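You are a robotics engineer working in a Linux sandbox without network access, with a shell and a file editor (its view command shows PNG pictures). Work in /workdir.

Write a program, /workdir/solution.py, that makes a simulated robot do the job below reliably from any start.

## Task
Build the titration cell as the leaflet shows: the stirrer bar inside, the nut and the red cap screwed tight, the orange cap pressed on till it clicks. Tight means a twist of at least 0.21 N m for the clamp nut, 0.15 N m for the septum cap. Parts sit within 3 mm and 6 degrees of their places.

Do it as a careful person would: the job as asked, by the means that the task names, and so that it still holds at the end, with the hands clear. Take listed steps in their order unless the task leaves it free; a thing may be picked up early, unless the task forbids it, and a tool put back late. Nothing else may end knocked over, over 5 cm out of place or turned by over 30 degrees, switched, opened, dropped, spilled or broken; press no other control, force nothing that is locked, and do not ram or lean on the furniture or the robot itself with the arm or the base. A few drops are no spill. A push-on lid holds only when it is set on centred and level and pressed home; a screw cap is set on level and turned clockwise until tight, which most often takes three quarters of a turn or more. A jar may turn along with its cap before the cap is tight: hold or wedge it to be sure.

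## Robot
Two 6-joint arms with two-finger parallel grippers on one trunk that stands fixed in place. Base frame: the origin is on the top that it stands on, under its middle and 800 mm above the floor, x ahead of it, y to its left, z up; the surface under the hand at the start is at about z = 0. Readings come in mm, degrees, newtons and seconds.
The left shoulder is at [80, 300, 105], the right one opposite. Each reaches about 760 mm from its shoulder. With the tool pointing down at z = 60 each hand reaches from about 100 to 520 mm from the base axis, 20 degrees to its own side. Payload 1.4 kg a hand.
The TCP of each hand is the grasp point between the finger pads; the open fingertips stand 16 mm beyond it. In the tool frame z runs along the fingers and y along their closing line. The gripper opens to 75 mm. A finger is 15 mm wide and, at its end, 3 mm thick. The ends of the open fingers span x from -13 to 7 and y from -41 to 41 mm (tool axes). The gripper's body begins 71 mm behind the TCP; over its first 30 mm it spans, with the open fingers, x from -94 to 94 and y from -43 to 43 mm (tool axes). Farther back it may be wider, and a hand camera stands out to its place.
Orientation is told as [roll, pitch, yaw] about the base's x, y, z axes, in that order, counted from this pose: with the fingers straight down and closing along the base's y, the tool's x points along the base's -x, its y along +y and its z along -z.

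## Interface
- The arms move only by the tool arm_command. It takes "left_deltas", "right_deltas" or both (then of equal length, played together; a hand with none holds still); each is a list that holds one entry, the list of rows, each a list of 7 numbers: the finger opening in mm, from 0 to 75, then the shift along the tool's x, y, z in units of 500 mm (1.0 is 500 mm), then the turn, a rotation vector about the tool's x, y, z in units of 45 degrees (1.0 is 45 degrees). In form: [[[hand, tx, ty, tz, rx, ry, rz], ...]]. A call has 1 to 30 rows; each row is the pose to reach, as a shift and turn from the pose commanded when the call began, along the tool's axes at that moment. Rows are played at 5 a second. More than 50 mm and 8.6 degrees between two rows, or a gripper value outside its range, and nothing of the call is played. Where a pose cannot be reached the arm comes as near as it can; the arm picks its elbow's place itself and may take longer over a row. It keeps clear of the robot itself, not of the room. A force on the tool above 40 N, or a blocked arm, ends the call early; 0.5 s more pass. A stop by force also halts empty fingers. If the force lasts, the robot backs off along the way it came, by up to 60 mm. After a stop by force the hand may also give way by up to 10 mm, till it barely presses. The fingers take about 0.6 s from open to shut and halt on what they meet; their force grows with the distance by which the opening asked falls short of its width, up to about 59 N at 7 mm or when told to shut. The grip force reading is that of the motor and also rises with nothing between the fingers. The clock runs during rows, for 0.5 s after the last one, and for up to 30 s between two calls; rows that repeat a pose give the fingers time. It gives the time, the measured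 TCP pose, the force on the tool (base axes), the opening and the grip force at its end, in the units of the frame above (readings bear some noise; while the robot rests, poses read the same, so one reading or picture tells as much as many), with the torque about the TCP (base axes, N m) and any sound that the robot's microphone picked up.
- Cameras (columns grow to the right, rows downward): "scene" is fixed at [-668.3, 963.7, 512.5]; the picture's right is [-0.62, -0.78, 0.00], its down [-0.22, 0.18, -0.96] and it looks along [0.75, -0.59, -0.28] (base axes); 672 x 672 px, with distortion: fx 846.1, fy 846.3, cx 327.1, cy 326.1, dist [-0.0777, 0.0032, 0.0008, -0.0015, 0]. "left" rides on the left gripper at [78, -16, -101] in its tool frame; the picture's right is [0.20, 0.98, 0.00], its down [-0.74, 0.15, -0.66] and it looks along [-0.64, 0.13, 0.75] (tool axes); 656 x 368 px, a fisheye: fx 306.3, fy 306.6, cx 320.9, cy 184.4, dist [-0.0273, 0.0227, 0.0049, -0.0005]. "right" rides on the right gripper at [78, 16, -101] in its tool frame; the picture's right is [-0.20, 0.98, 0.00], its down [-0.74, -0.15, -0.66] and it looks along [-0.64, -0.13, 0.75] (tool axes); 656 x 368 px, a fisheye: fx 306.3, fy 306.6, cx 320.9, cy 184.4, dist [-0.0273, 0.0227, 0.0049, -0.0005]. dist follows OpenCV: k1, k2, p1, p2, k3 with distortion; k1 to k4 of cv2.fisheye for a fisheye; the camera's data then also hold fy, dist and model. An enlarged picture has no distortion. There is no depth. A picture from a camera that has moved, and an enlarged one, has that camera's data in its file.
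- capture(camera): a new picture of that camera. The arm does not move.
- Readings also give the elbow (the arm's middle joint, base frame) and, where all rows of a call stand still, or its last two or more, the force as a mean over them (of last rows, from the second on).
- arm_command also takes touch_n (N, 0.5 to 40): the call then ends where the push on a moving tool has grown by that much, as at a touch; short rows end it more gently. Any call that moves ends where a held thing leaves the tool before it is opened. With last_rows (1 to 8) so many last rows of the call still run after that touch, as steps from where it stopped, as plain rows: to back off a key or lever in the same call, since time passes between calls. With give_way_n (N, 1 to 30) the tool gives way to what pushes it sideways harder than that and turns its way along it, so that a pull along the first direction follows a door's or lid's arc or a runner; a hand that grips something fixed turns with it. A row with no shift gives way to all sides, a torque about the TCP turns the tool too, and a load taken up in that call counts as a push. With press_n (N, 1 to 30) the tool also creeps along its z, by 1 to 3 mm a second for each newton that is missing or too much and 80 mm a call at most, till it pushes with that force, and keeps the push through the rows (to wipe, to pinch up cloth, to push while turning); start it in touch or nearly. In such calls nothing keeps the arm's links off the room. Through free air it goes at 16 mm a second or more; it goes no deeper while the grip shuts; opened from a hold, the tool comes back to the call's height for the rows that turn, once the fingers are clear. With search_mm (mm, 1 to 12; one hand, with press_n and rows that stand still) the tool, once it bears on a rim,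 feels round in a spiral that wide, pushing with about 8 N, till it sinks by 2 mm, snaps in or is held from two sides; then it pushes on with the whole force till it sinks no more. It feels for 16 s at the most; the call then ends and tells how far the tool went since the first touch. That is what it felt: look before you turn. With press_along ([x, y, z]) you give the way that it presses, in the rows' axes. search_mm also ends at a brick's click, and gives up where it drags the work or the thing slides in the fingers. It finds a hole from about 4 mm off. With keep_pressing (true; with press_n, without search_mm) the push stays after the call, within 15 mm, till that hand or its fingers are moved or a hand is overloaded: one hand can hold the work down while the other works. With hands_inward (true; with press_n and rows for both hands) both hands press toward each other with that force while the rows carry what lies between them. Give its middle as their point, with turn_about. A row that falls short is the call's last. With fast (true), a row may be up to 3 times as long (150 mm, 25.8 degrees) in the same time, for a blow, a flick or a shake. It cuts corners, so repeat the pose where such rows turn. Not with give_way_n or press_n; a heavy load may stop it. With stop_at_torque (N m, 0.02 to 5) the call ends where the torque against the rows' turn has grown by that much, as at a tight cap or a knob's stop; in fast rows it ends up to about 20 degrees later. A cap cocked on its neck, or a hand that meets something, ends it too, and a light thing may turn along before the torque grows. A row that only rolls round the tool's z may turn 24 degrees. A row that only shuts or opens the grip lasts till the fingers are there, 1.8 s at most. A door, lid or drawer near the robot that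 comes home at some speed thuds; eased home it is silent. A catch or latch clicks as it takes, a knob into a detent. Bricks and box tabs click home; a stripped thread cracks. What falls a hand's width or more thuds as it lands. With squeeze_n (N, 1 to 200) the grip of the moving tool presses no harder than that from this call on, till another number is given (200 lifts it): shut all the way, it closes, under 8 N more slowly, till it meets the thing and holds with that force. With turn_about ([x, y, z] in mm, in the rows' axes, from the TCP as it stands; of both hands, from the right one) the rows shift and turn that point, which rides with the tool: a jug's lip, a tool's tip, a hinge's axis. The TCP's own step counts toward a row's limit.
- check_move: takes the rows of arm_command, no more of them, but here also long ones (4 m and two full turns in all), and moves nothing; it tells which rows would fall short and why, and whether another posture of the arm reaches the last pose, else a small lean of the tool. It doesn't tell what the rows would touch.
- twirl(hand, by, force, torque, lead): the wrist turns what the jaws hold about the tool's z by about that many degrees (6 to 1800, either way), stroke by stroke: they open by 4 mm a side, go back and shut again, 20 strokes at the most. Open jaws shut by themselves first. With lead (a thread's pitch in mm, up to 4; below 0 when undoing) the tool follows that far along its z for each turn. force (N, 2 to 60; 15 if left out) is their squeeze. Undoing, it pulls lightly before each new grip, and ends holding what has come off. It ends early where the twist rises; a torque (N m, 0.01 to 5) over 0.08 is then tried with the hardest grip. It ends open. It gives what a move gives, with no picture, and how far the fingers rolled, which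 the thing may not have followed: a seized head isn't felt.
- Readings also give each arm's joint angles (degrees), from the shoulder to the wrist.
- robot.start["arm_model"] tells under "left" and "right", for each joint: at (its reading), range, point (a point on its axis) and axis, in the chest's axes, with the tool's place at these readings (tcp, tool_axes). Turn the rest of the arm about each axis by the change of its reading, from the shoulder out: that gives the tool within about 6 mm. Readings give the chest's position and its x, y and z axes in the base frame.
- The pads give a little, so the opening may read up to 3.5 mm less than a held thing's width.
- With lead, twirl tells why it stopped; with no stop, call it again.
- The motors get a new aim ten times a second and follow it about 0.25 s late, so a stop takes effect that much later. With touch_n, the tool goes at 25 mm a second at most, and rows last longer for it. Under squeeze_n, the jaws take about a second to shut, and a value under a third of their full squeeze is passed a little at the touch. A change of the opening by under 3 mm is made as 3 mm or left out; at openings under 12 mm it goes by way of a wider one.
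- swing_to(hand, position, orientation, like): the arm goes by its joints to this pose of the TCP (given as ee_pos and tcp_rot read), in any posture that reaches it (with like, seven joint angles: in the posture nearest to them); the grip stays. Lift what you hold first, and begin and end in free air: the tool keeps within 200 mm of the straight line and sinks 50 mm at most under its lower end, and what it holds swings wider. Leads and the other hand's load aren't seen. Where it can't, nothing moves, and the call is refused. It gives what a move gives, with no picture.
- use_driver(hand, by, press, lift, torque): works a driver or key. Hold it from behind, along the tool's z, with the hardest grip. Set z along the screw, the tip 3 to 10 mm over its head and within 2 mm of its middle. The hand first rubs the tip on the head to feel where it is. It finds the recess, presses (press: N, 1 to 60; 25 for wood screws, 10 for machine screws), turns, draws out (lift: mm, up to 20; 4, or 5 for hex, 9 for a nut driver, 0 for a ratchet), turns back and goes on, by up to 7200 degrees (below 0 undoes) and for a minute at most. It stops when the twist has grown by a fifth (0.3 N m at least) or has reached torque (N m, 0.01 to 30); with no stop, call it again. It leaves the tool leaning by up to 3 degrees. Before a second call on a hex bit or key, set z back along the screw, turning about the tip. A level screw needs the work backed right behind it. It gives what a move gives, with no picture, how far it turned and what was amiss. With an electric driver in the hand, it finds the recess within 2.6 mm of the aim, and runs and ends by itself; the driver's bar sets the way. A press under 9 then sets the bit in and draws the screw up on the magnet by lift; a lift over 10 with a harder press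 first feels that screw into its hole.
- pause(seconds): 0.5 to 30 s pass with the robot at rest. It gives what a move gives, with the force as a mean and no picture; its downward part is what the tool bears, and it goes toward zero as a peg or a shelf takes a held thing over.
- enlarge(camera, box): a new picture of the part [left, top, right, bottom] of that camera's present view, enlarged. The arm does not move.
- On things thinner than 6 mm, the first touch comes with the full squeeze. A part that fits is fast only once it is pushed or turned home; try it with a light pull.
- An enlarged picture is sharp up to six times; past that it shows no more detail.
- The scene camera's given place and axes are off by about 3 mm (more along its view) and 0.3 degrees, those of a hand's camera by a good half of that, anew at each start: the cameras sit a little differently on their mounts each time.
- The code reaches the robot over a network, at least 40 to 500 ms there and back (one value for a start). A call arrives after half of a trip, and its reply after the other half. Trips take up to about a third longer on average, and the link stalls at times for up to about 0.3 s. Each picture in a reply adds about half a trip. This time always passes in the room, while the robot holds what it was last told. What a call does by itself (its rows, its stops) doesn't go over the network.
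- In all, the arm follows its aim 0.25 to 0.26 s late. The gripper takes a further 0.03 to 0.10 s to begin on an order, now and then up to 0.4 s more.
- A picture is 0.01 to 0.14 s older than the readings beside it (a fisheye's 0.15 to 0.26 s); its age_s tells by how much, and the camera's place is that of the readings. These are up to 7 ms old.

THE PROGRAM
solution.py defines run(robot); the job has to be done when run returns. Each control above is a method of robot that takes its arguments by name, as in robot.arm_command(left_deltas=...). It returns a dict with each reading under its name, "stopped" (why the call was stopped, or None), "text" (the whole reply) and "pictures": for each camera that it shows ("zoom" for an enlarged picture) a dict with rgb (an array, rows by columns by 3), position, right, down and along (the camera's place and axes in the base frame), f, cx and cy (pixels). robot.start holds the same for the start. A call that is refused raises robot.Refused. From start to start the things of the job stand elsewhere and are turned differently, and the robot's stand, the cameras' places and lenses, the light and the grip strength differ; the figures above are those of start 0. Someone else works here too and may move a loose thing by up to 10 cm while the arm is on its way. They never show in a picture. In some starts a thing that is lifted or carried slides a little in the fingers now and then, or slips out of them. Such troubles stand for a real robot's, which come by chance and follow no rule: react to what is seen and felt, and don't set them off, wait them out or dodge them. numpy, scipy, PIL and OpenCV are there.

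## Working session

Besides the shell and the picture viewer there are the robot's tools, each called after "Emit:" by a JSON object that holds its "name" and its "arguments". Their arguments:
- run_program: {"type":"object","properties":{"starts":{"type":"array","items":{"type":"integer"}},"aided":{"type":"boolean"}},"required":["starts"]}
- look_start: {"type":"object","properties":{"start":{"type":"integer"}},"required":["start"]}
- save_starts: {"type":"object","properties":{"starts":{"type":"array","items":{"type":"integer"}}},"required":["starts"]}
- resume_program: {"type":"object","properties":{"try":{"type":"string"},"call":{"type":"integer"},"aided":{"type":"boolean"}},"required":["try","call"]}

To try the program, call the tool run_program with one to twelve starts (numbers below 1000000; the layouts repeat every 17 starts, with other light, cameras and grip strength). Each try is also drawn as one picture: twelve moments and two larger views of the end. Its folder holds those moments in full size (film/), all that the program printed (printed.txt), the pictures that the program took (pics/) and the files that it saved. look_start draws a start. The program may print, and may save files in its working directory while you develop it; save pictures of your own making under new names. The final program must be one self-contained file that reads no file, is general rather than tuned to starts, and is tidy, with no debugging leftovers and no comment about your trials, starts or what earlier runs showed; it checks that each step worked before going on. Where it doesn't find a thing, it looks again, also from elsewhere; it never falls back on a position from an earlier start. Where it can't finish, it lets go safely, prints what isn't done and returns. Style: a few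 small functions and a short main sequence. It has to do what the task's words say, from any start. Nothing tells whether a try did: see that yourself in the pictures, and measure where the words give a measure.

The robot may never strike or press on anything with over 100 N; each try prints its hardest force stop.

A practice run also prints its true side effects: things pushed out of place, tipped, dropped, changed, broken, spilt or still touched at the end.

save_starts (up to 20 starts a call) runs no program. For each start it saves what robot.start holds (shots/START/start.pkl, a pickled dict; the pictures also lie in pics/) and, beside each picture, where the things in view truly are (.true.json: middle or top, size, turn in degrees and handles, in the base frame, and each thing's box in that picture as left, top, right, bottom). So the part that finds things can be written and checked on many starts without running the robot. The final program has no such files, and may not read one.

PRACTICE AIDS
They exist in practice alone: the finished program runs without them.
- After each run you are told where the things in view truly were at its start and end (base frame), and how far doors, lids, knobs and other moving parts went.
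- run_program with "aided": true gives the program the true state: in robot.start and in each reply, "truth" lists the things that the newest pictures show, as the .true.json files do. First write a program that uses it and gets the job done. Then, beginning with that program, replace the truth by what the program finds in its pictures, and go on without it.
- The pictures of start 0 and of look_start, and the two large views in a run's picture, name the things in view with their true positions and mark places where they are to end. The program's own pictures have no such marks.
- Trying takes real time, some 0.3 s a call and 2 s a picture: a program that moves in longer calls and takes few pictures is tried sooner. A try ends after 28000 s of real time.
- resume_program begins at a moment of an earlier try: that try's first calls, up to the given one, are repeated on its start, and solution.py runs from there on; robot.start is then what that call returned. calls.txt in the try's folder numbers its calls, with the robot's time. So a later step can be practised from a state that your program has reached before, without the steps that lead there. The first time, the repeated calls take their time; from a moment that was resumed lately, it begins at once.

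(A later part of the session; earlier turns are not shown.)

```bash
cd /workdir; for r in runs/018_*; do echo $r; grep -E 'SURVEY|PRINT|   !' $r/log.txt | sed -E 's/ +/ /g' | cut -c1-220 | head -30; done
```

```text
runs/018_start123
 ! 200 ["right hand out of reach, approached as far as the arm can: row 18 (row 18: the arm would meet the robot's body; short by 14.0 mm and 1.0 degrees)"]
 ! 205 ["right hand out of reach, approached as far as the arm can: row 1 (row 1: the arm would meet the robot's body; short by 16.0 mm and 3.0 degrees)"]
 ! 212 ["right hand out of reach, approached as far as the arm can: row 1 (row 1: the arm would meet the robot's body; short by 21.0 mm and 4.0 degrees)"]
SURVEY 218 calls 156 pics 377s BAD:stand[93. -8. -0.]/0 ele:9 sto:7 lea:3 sti:4 lid:4 cla:5 sep:7 red:7 yel:7 blu:8 gre:8 dry:8 ora:6
 ! 256 ["left hand out of reach, approached as far as the arm can: row 21 (row 21: the arm would meet the robot's body; short by 26.0 mm and 4.0 degrees)"]
 ! 260 ['left hand out of reach, approached as far as the arm can: row 14 (row 14: joint 4 at its end (1 is at the shoulder); short by 6.0 mm and 4.0 degrees)']
 ! 262 ['left hand out of reach, approached as far as the arm can: row 1 (row 1: joint 4 at its end (1 is at the shoulder); short by 18.0 mm and 4.0 degrees)']
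 ! 264 ['left hand out of reach, approached as far as the arm can: row 1 (row 1: joint 4 at its end (1 is at the shoulder); short by 25.0 mm and 5.0 degrees)']
 ! 266 ['left hand out of reach, approached as far as the arm can: row 1 (row 1: joint 4 at its end (1 is at the shoulder); short by 29.0 mm and 6.0 degrees)']
 ! 268 ['left hand out of reach, approached as far as the arm can: row 1 (row 1: joint 4 at its end (1 is at the shoulder); short by 18.0 mm and 6.0 degrees)']
 ! 270 ['left hand out of reach, approached as far as the arm can: row 1 (row 1: joint 4 at its end (1 is at the shoulder); short by 24.0 mm and 6.0 degrees)']
 ! 272 ['left hand out of reach, approached as far as the arm can: row 1 (row 1: joint 4 at its end (1 is at the shoulder); short by 25.0 mm and 6.0 degrees)']
 ! 274 ['left hand out of reach, approached as far as the arm can: row 1 (row 1: joint 4 at its end (1 is at the shoulder); short by 5.0 mm and 3.0 degrees)']
 ! 276 ['left hand out of reach, approached as far as the arm can: row 1 (row 1: joint 4 at its end (1 is at the shoulder); short by 15.0 mm and 4.0 degrees)']
 ! 278 ['left hand out of reach, approached as far as the arm can: row 1 (row 1: joint 4 at its end (1 is at the shoulder); short by 11.0 mm and 3.0 degrees)']
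 ! 280 ['left hand out of reach, approached as far as the arm can: row 1 (row 1: joint 4 at its end (1 is at the shoulder); short by 26.0 mm and 6.0 degrees)']
 ! 282 ['left hand out of reach, approached as far as the arm can: row 1 (row 1: joint 4 at its end (1 is at the shoulder); short by 15.0 mm and 3.0 degrees)']
 ! 284 ['left hand out of reach, approached as far as the arm can: row 1 (row 1: joint 4 at its end (1 is at the shoulder); short by 15.0 mm and 3.0 degrees)']
 ! 286 ['left hand out of reach, approached as far as the arm can: row 1 (row 1: joint 4 at its end (1 is at the shoulder); short by 20.0 mm and 7.0 degrees)']
 ! 288 ['left hand out of reach, approached as far as the arm can: row 1 (row 1: joint 4 at its end (1 is at the shoulder); short by 12.0 mm and 4.0 degrees)']
 ! 290 ['left hand out of reach, approached as far as the arm can: row 1 (row 1: joint 4 at its end (1 is at the shoulder); short by 18.0 mm and 6.0 degrees)']
 ! 292 ['left hand out of reach, approached as far as the arm can: row 1 (row 1: joint 4 at its end (1 is at the shoulder); short by 11.0 mm and 4.0 degrees)']
 ! 294 ['left hand out of reach, approached as far as the arm can: row 1 (row 1: joint 4 at its end (1 is at the shoulder); short by 27.0 mm and 7.0 degrees)']
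 ! 296 ['left hand out of reach, approached as far as the arm can: row 1 (row 1: joint 4 at its end (1 is at the shoulder); short by 10.0 mm and 3.0 degrees)']
 ! 298 ['left hand out of reach, approached as far as the arm can: row 1 (row 1: joint 4 at its end (1 is at the shoulder); short by 15.0 mm and 3.0 degrees)']
 ! 300 ['left hand out of reach, approached as far as the arm can: row 1 (row 1: joint 4 at its end (1 is at the shoulder); short by 27.0 mm and 7.0 degrees)']
PRINT the stand is lost; not done: stirrer bar, lid, clamp nut, septum, red cap, yellow stopper, blue electrode, green electrode, drying tube, orange cap c301 t544
 ! 303 ['left hand out of reach, approached as far as the arm can: row 1 (row 1: joint 4 at its end (1 is at the shoulder); short by 3.0 mm and 0.0 degrees)']
 ! 304 ['left hand out of reach, approached as far as the arm can: row 1 (row 1: joint 4 at its end (1 is at the shoulder); short by 7.0 mm and 5.0 degrees)']
runs/018_start125
SURVEY 149 calls 109 pics 299s BAD:stand[ 7. -6. -0.]/0 ele:2 sto:3 BAD:leaflet[ 8. -5. 0.]/0 sti:2 BAD:lid[10. -5. -0.]/1 BAD:clamp nut[ 7. -6. -0.]/0 sep:5 BAD:red cap[ 8. -6. -0.]/0 yel:8 blu:4 gre:4 dry:2 BAD:orange 
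PRINT in place: stirrer bar c187 t378
PRINT in place: lid c262 t524
 ! 464 ['stopped in row 16 (right hand): the torque grew by the amount asked; the commanded pose is now the measured one']
PRINT in place: clamp nut c484 t1080
PRINT in place: septum c545 t1193
 ! 676 ['stopped in row 2 (left hand): the torque grew by the amount asked; the commanded pose is now the measured one']
PRINT in place: red cap c688 t1518
PRINT in place: yellow stopper c743 t1628
PRINT in place: blue electrode c816 t1772
PRINT in place: green electrode c957 t2073
PRINT in place: drying tube c1061 t2276
 ! 1127 ['heard: snap']
 ! 1238 ['right hand out of reach, approached as far as the arm can: row 15 (row 15: joint 4 at its end (1 is at the shoulder); short by 5.0 mm and 2.0 degrees)']
 ! 1239 ['right hand out of reach, approached as far as the arm can: row 1 (row 1: joint 4 at its end (1 is at the shoulder); short by 5.0 mm and 0.0 degrees)']
 ! 1241 ['right hand out of reach, approached as far as the arm can: row 3 (row 3: joint 4 at its end (1 is at the shoulder); short by 6.0 mm and 2.0 degrees)']
 ! 1244 ['right hand out of reach, approached as far as the arm can: row 2 (row 2: joint 4 at its end (1 is at the shoulder); short by 5.0 mm and 0.0 degrees)']
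 ! 1245 ['right hand out of reach, approached as far as the arm can: row 1 (row 1: joint 4 at its end (1 is at the shoulder); short by 7.0 mm and 1.0 degrees)']
 ! 1247 ['right hand out of reach, approached as far as the arm can: row 1 (row 1: joint 4 at its end (1 is at the shoulder); short by 7.0 mm and 1.0 degrees)']
 ! 1249 ['right hand out of reach, approached as far as the arm can: row 1 (row 1: joint 4 at its end (1 is at the shoulder); short by 7.0 mm and 1.0 degrees)']
 ! 1251 ['right hand out of reach, approached as far as the arm can: row 1 (row 1: joint 4 at its end (1 is at the shoulder); short by 6.0 mm and 1.0 degrees)']
 ! 1259 ['right hand out of reach, approached as far as the arm can: row 5 (row 5: joint 4 at its end (1 is at the shoulder); short by 5.0 mm and 2.0 degrees)']
 ! 1260 ['right hand out of reach, approached as far as the arm can: row 1 (row 1: joint 4 at its end (1 is at the shoulder); short by 12.0 mm and 1.0 degrees)']
 ! 1262 ['right hand out of reach, approached as far as the arm can: row 2 (row 2: joint 4 at its end (1 is at the shoulder); short by 6.0 mm and 2.0 degrees)']
 ! 1265 ['right hand out of reach, approached as far as the arm can: row 1 (row 1: joint 4 at its end (1 is at the shoulder); short by 5.0 mm and 2.0 degrees)']
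 ! 1268 ['right hand out of reach, approached as far as the arm can: row 1 (row 1: joint 4 at its end (1 is at the shoulder); short by 6.0 mm and 2.0 degrees)']
 ! 1271 ['right hand out of reach, approached as far as the arm can: row 1 (row 1: joint 4 at its end (1 is at the shoulder); short by 6.0 mm and 2.0 degrees)']
 ! 1274 ['right hand out of reach, approached as far as the arm can: row 1 (row 1: joint 4 at its end (1 is at the shoulder); short by 6.0 mm and 2.0 degrees)']
 ! 1277 ['right hand out of reach, approached as far as the arm can: row 1 (row 1: joint 4 at its end (1 is at the shoulder); short by 4.0 mm and 0.0 degrees)']
PRINT the orange cap does not go in c1277 t2712
runs/018_start131
SURVEY 142 calls 102 pics 227s BAD:stand[ 6. -7. -0.]/1 BAD:electrode holder[ 2. -12. 0.]/1 sto:9 BAD:leaflet[ 16. -15. 0.]/2 BAD:stirrer bar[ 6. -10. 0.]/0 BAD:lid[12. -7. 0.]/1 BAD:clamp nut[ 11. -10. -0.]/0 BAD:septum
PRINT in place: stirrer bar c185 t297
PRINT in place: lid c258 t418
 ! 472 ['stopped in row 16 (left hand): the torque grew by the amount asked; the commanded pose is now the measured one']
PRINT in place: clamp nut c498 t900
PRINT in place: septum c567 t1001
 ! 673 ['stopped in row 16 (left hand): the torque grew by the amount asked; the commanded pose is now the measured one']
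PRINT in place: red cap c685 t1233
PRINT in place: yellow stopper c756 t1341
PRINT in place: blue electrode c828 t1458
PRINT in place: green electrode c902 t1573
PRINT in place: drying tube c963 t1672
PRINT the orange cap is not where it was c982 t1706
 ! 1055 ['heard: snap']
PRINT the orange cap does not go in c1204 t2129
 ! 1212 ['stops so far: 1', 'stopped in row 7 (left hand): the arm was blocked; the commanded pose is now the measured one']
 ! 1213 ['stops so far: 1']
 ! 1214 ['stops so far: 1']
 ! 1215 ['stops so far: 1']
 ! 1216 ['stops so far: 1']
 ! 1217 ['stops so far: 1']
 ! 1218 ['stops so far: 1']
 ! 1221 ['stops so far: 1']
PRINT no way to bring the orange cap to its place; not done: orange cap c1223 t2171
 ! 1224 ['stops so far: 1']
 ! 1225 ['stops so far: 1']
 ! 1226 ['stops so far: 1']
 ! 1227 ['stops so far: 1']
 ! 1228 ['stops so far: 1']
 ! 1229 ['stops so far: 1']
```

```bash
cd /workdir; ls; wc -l src/*.py dev/*.py; ls -d runs/* try* 2>/dev/null | tail -20
```

```text
dev
pics
runs
shots
solution.py
src
start0
    93 src/10_geometry.py
   123 src/20_solids.py
   114 src/30_parts.py
   135 src/40_vision.py
    90 src/50_kinematics.py
   199 src/55_world.py
   233 src/60_planning.py
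   110 src/70_rig.py
   219 src/75_finding.py
   302 src/80_skills.py
    83 src/90_main.py
    46 dev/base.py
    19 dev/crop.py
    81 dev/devtools.py
    30 dev/ex.py
    21 dev/fake.py
    12 dev/lay.py
    46 dev/lib.py
    11 dev/m2.py
    22 dev/main1.py
    53 dev/main10.py
     5 dev/main11.py
    32 dev/main12.py
    13 dev/main2.py
    34 dev/main3.py
    26 dev/main4.py
    16 dev/main5.py
    10 dev/main6.py
    24 dev/main7.py
     7 dev/main8.py
    10 dev/main9.py
    23 dev/meas.py
    12 dev/mont.py
    60 dev/prof.py
    10 dev/sh.py
    10 dev/t1.py
    10 dev/t10.py
    23 dev/t11.py
    20 dev/t12.py
     7 dev/t13.py
    16 dev/t14.py
    17 dev/t15.py
     4 dev/t16.py
    10 dev/t17.py
    17 dev/t18.py
    22 dev/t19.py
    14 dev/t2.py
    34 dev/t20.py
    16 dev/t21.py
    30 dev/t22.py
    23 dev/t23.py
     6 dev/t24.py
    10 dev/t25.py
     9 dev/t26.py
    13 dev/t27.py
     8 dev/t3.py
    20 dev/t4.py
    12 dev/t5.py
    24 dev/t6.py
     4 dev/t7.py
    16 dev/t8.py
    13 dev/t9.py
  2732 total
runs/013_start104
runs/013_start105
runs/013_start106
runs/013_start107
runs/013_start109
runs/013_start110
runs/013_start111
runs/013_start112
runs/013_start113
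runs/013_start116
runs/014_start12
runs/014_start6
runs/015_start1
runs/015_start12
runs/015_start6
runs/017_start121
runs/017_start123
runs/018_start123
runs/018_start125
runs/018_start131
```

```bash
cd /workdir; cat src/10_geometry.py src/20_solids.py src/30_parts.py
```

```text
"""Builds the titration cell of the leaflet with two arms and their hand cameras.

Every part is a solid of known shape.  Its pose is measured by fitting the edges of that shape
to camera pictures, and the arms are steered by what the cameras see.  Units: mm, degrees, N.
"""
import itertools

import cv2
import numpy as np
from scipy.spatial import ConvexHull, cKDTree
from scipy.spatial.transform import Rotation

# ---------------------------------------------------------------- poses (4 x 4 matrices)

UP = np.array([0.0, 0.0, 1.0])
STAR = np.vstack([np.eye(3), -np.eye(3)])
FINGERS_DOWN = np.diag([-1.0, 1.0, -1.0])
inv, norm = np.linalg.inv, np.linalg.norm


def unit(v):
    return np.asarray(v, float) / (norm(v, axis=-1, keepdims=True) + 1e-12)


def rot(vector):
    """The rotation matrix of a rotation vector in degrees."""
    return cv2.Rodrigues(np.radians(np.array(vector, float)))[0]


def rotvec(R):
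    return np.degrees(Rotation.from_matrix(R[:3, :3]).as_rotvec())


def pose(place=(0, 0, 0), R=np.eye(3)):
    T = np.eye(4)
    T[:3, :3], T[:3, 3] = R, place
    return T


def spin(degrees):
    return pose(R=rot([0, 0, degrees]))


def carry(T, points):
    """The points as placed by one pose, or by each pose of a stack."""
    if T.ndim > 2:
        return points @ T[:, :3, :3].swapaxes(1, 2) + T[:, None, :3, 3]
    return np.asarray(points, float) @ T[:3, :3].T + T[:3, 3]


def shifted(T, by):
    return pose(by) @ T


def nudged(T, step):
    """T shifted by step[:3] and turned about its own origin by step[3:], in outer axes."""
    return pose(T[:3, 3] + step[:3], rot(step[3:]) @ T[:3, :3])


def gap(A, B):
    """The step that nudges A into B."""
    return np.r_[B[:3, 3] - A[:3, 3], rotvec(B[:3, :3] @ A[:3, :3].T)]


def lever(offset):
    """Turns a step about one point into the same step about a point that much farther on."""
    M = np.eye(6)
    M[:3, 3:] = np.radians(np.cross(offset, np.eye(3)))
    return M


def swing(a, b):
    """The smallest rotation vector that turns direction a into direction b."""
    axis = np.cross(a, b)
    return unit(axis) * np.degrees(np.arctan2(norm(axis), np.dot(a, b)))


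def angle(a, b):
    return np.degrees(np.arctan2(norm(np.cross(a, b)), np.dot(a, b)))


def heading(v):
    return np.degrees(np.arctan2(v[1], v[0]))


def wrap(degrees):
    return (degrees + 180) % 360 - 180


def circle(n):
    a = np.arange(n) * 2 * np.pi / n
    return np.c_[np.cos(a), np.sin(a), np.zeros(n)]


# ---------------------------------------------------------------- solids

class Lathe:
    """A solid turned about an upright axis; its (radius, height) profile runs up the outside."""

    def __init__(self, profile, at=(0, 0), clear=False, smooth=()):
        self.profile, self.at, self.clear = np.array(profile, float), np.r_[at, 0.0], clear
        run = unit(np.diff(self.profile, axis=0))
        self.outward = np.c_[run[:, 1], -run[:, 0]]
        self.corners = [i for i, (r, _) in enumerate(self.profile) if r > 0 and i not in smooth]
        self.rough = self.skin(max(2, self.profile[:, 0].max() / 4))

    def edges(self, eye, step):
        """Points, tangents and outward directions of the rims and outlines seen from the eye."""
        found = []
        for i in self.corners:
            r, z = self.profile[i]
            ring = circle(max(10, int(2 * np.pi * r / step)))
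            out = unit(self.outward[max(i - 1, 0):i + 1].sum(0))
            found.append((ring * r + UP * z + self.at, np.cross(UP, ring), ring * out[0] + UP * out[1]))
        e = eye - self.at
        for (r0, z0), (r1, z1) in zip(self.profile, self.profile[1:]):
            if z1 - z0 < max(1.5, 0.7 * step):
                continue
            cosine = (r0 + (r1 - r0) * (e[2] - z0) / (z1 - z0)) / (np.hypot(e[0], e[1]) + 1e-9)
            n = max(1, int((z1 - z0) / step))
            for side in (-1, 1) if abs(cosine) < 1 else ():
                a = np.arctan2(e[1], e[0]) + side * np.arccos(cosine)
                out = np.array([np.cos(a), np.sin(a), 0])
                along = out * (r1 - r0) + UP * (z1 - z0)
                points = self.at + out * r0 + UP * z0 + np.outer((np.arange(n) + 0.5) / n, along)
                found.append((points, np.tile(unit(along), (n, 1)), np.tile(out, (n, 1))))
        return found

    def skin(self, step):
        rings = [ends for a, b in zip(self.profile, self.profile[1:])
                 for ends in np.linspace(a, b, int(norm(b - a) / step) + 2)]
        return np.vstack([circle(int(2 * np.pi * r / step) + 3) * r + UP * z for r, z in rings]) + self.at

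    def hides(self, eye, points):
        if self.clear:
            return np.zeros(len(points), bool)
        e, d = eye - self.at, (points - eye)[:, None]
        (r0, z0), (r1, z1) = self.profile[:-1].T, self.profile[1:].T
        rise = np.where(abs(z1 - z0) < 1e-3, 1e-3, z1 - z0)
        ra, rb = r0 + (r1 - r0) * (e[2] - z0) / rise, (r1 - r0) * d[..., 2] / rise
        a = d[..., 0] ** 2 + d[..., 1] ** 2 - rb ** 2 + 1e-12
        b = e[0] * d[..., 0] + e[1] * d[..., 1] - ra * rb
        square = b ** 2 - a * (e[0] ** 2 + e[1] ** 2 - ra ** 2)
        hit = np.zeros(len(points), bool)
        for side in (-1, 1):
            t = (-b + side * np.sqrt(abs(square))) / a
            share = (e[2] + t * d[..., 2] - z0) / rise
            hit |= ((square > 0) & (t > 0) & (t < 1) & (share >= 0) & (share <= 1)).any(1)
        return hit


class Block:
    """The convex hull of some points."""

    clear = False

    def __init__(self, points):
        hull = ConvexHull(points)
        self.planes = np.unique(hull.equations.round(4), axis=0)
        self.facets = hull.points[hull.simplices]
        normals, seams = hull.equations[:, :3], []
        for i, k in np.argwhere(hull.neighbors > np.arange(len(normals))[:, None]):
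            a, b = np.delete(self.facets[i], k, axis=0)
            n, m, count = normals[i], normals[hull.neighbors[i, k]], int(norm(b - a) + 0.5)
            if n @ m < 0.9999:
                seams += [(a + (b - a) * (j + 0.5) / count, unit(b - a), n, m) for j in range(count)]
        self.seams, self.rough = np.array(seams).swapaxes(0, 1), skin([self], 15)

    def edges(self, eye, step):
        points, along, n, m = self.seams[:, ::max(1, int(step))]
        facing = np.sign([((eye - points) * n).sum(1), ((eye - points) * m).sum(1)]).sum(0)
        seen = (facing == 0) | ((facing > 0) & ((n * m).sum(1) < 0.6))
        return [(points[seen], along[seen], unit(n + m)[seen])]

    def skin(self, step):
        found = []
        for a, b, c in self.facets:
            n = int(max(norm(b - a), norm(c - b), norm(a - c)) / step) + 1
            i, j = np.triu_indices(n + 1)
            found.append(a + np.outer(j - i, b - a) / n + np.outer(i, c - a) / n)
        return np.vstack(found)

    def hides(self, eye, points):
        start = self.planes[:, :3] @ eye + self.planes[:, 3] + 0.15
        slope = (points - eye) @ self.planes[:, :3].T + 1e-9
        t = -start / slope
        enter, leave = np.where(slope < 0, t, 0).max(1), np.where(slope > 0, t, 1).min(1)
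        return np.maximum(enter, 0) < np.minimum(leave, 1)


def box(low, high, rounding=0):
    inner = np.array(list(itertools.product(*zip(np.add(low, rounding), np.subtract(high, rounding)))))
    bulge = unit([d for d in itertools.product(range(3), repeat=3) if any(d)]) * rounding
    return Block(np.vstack([c + bulge * np.sign(c - inner.mean(0)) for c in inner]))


def skin(solids, step):
    """Points on the surface of some solids, about a step apart."""
    points = np.vstack([solid.skin(step) for solid in solids])
    return points[np.unique(np.floor(points / (0.8 * step)), axis=0, return_index=True)[1]]


def corners(points):
    return points[ConvexHull(points).vertices]


def hidden(eye, points, bodies):
    """Which points the bodies, given as (solids, pose), hide from the eye."""
    mask = np.zeros(len(points), bool)
    for solids, T in bodies:
        back = inv(T)
        e, p = carry(back, eye), carry(back, points)
        for solid in solids:
            mask[~mask] = solid.hides(e, p[~mask])
    return mask



# ---------------------------------------------------------------- the parts and the hands

class Part:
    """A thing on the bench.  Its origin is under its foot, with z along its axis.

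    mark: the colour by which it is spotted, and between which heights its last solid has it.
    grip: its width where it is held, and the point of that axis to which the fingertips reach down.
    seat: the part that takes it, its place there, and how far it slides in.
    push: the most force that it may need to go in.
    thread: how high it rests before it is screwed down, and the twist (N m) to tighten it to.
    foot: how high it stands in its holder.
    """

    def __init__(self, solids, mark, grip=None, seat=None, push=0, thread=None, round=True, foot=0):
        self.solids, self.push, self.round, self.foot = solids, push, round, foot
        self.width, self.tips = grip or (None, None)
        self.host, self.seat, self.travel = seat or (None, None, None)
        self.rest, self.twist = thread or (0, None)
        coarse = skin(solids, 8)
        self.size, self.middle = norm(np.ptp(coarse, axis=0)) / 2, (coarse.min(0) + coarse.max(0)) / 2
        step = 2 if self.size < 200 else 8
        self.cloud, self.hull, paint = skin(solids, step), corners(coarse), skin(solids[-1:], step)
        self.colour, low, high = mark
        self.paint = corners(paint[(paint[:, 2] >= low) & (paint[:, 2] <= high)])
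        self.mark = (self.paint.min(0) + self.paint.max(0)) / 2
        self.mark_radius = np.sqrt(np.sort(np.ptp(self.paint, axis=0))[1:].prod()) / 2


def port(at, top, outer, bore):
    """A socket on the lid: a tube with a broken outer edge and a funnel into its bore."""
    return Lathe([(outer, 20.4), (outer, top - 0.5), (outer - 0.5, top), (bore + 1.2, top),
                  (bore, top - 1.2), (bore, top - 12)], at, smooth=[5])


def rim(radius, height, at):
    return Lathe([(radius, height + 0.1), (radius, height)], at, smooth=[1])


def lid_solids():
    ear = circle(32) * 15 + [0, 66, 0]
    plate = [circle(64) * 48.7 + UP * 6.3, circle(64) * 49 + UP * 20.4, ear + UP * 6.3, ear + UP * 20.4]
    return [Block(np.vstack(plate)), Lathe([(0, 0), (49, 0), (49, 15)], smooth=[2]), rim(4.35, 20.4, (0, 66)),
            port((0, 0), 38.4, 15, 10.3), port((0, -31), 46.4, 8, 4.1),
            port((22, 20), 32.4, 9.4, 6.2), port((-22, 20), 32.4, 9.4, 6.2)]


def stand_solids():
    return [Lathe([(42.25, 65), (42.25, 112), (38.75, 112)], clear=True, smooth=[0]),
            Lathe([(8, 41), (8, 112), (4, 112), (4, 133), (3, 134), (0, 134)], (0, 66)),
            Lathe([(46, 41), (46, 49), (0, 49)]), box((-70, -68.3, 0), (70, 87.7, 41), 4.3)]


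def leaflet_solids():
    sheet = [(x, y + d, z) for x in (-210, 210) for y, z in ((-96, 0), (90, 265)) for d in (0, 2)]
    return [box((-210, -90, 0), (210, 96, 1)), Block(sheet)]


def turned(*profile):
    return Lathe([(0, profile[0][1]), *profile, (0, profile[-1][1])])


def glass(*profile):
    return Lathe(profile, clear=True)


PARTS = {
    "stand": Part(stand_solids(), ("white", 0, 41), round=False),
    "electrode holder": Part([box((-78.5, -22, 0), (78.5, 22, 50), 2)], ("pale blue", 0, 50), round=False),
    "stopper holder": Part([box((-68.5, -22, 0), (68.5, 22, 21), 2)], ("pale blue", 0, 21), round=False),
    "leaflet": Part(leaflet_solids(), ("white", 0, 265), round=False),
    "stirrer bar": Part([turned((2, 0), (4, 2), (4, 28), (2, 30))], ("grey", 10, 30),
                        grip=(8, (0, 0, 17)), seat=("stand", (4, 0, 64), 48)),
    "lid": Part(lid_solids(), ("blue", 20, 33),
                grip=(16, (0, -31, 29)), seat=("stand", (0, 0, 105.7), 22), push=10, round=False),
    "clamp nut": Part([turned((9, 0), (9, 5.2), (14, 5.2), (14, 16.6), (13.6, 17), (4.45, 17))], ("brass", 5, 17),
                      grip=(28, (0, 0, 5)), seat=("lid", (0, 66, 20.4), 8), push=5, thread=(7.4, 0.4)),
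    "septum": Part([turned((3.2, 0), (4, 0.7), (4, 6.1), (7.5, 6.1), (7.5, 15.2), (6.7, 16))], ("grey", 6, 16),
                   grip=(15, (0, 0, 8)), seat=("lid", (0, -31, 40.3), 6), push=30),
    "red cap": Part([turned((12.5, 0), (12.45, 20.5), (12, 21), (3.45, 21))], ("red", 0, 21),
                    grip=(25, (0, 0, 7)), seat=("lid", (0, -31, 39.3), 17), push=5, thread=(4.1, 0.31)),
    "yellow stopper": Part([turned((5.2, 0), (6, 0.8), (6, 14.1), (9, 14.1), (9, 30.5), (7.5, 32))], ("yellow", 14, 32),
                           grip=(18, (0, 0, 20)), seat=("lid", (22, 20, 18.4), 14), push=20),
    "blue electrode": Part([glass((6, 0), (6, 76.5)),
                            turned((8.5, 76.5), (8.5, 107), (6.5, 109), (4.5, 109), (4.5, 118))], ("blue", 76, 109),
                           grip=(17, (0, 0, 92)), seat=("lid", (-22, 20, -44.1), 76.5), push=20, foot=6),
    "green electrode": Part([glass((9, 0), (10, 1.2), (10, 72)),
                             turned((13, 72), (13, 98), (7.5, 98), (5.5, 96.8))], ("green", 72, 98),
                            grip=(26, (0, 0, 86)), seat=("lid", (0, 0, -33.6), 72), push=20),
    "drying tube": Part([glass((5, 0), (5, 13), (9.5, 13), (9.5, 63)),
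                         turned((7.65, 15.7), (7.65, 50.4))], ("tan", 15, 51),
                        grip=(19, (0, 0, 42)), seat=("green electrode", (0, 0, 85), 13), push=15, foot=37),
    "orange cap": Part([turned((12.5, 0), (12.5, 14), (10.5, 16))], ("orange", 0, 16),
                       grip=(25, (0, 0, 4)), seat=("drying tube", (0, 0, 51), 12), push=35),
}
STEPS = [name for name in PARTS if PARTS[name].host]


def finger(sign):
    def hull(*sections):
        return Block([(x, sign * y, z) for z, back, thick in sections for x in (back, 7) for y in (0, thick)])
    return [hull((15.5, -4, 3), (-13, -35, 7), (-28, -55, 13)), hull((-28, -55, 13), (-40, -90, 18), (-70, -95, 25))]


SIDES = {"left": 1, "right": -1}
FINGERS = {sign: finger(sign) for sign in (-1, 1)}
PALMS = {side: [box((-94, -43, -80), (7, 43, -55)), Lathe([(30, -170), (30, -80)], (-44, 0)),
                box((76, -18 * sign - 12, -124), (100, -18 * sign + 12, -103))] for side, sign in SIDES.items()}
PAD, PAD_END = np.array([-1.0, 0, 8]), np.array([1.0, 0, 12])
MOUNTS = [([Lathe([(48, 0), (48, 45), (28, 45), (28, 120)])], pose())] + [
    ([Lathe([(48, 0), (48, 150), (0, 150)]), box((-38, -102, -1), (38, 102, 2))], pose((60, 300 * sign, 0)))
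    for sign in SIDES.values()]
FIXTURES = np.vstack([carry(T, skin(solids, 6)) for solids, T in MOUNTS])
```

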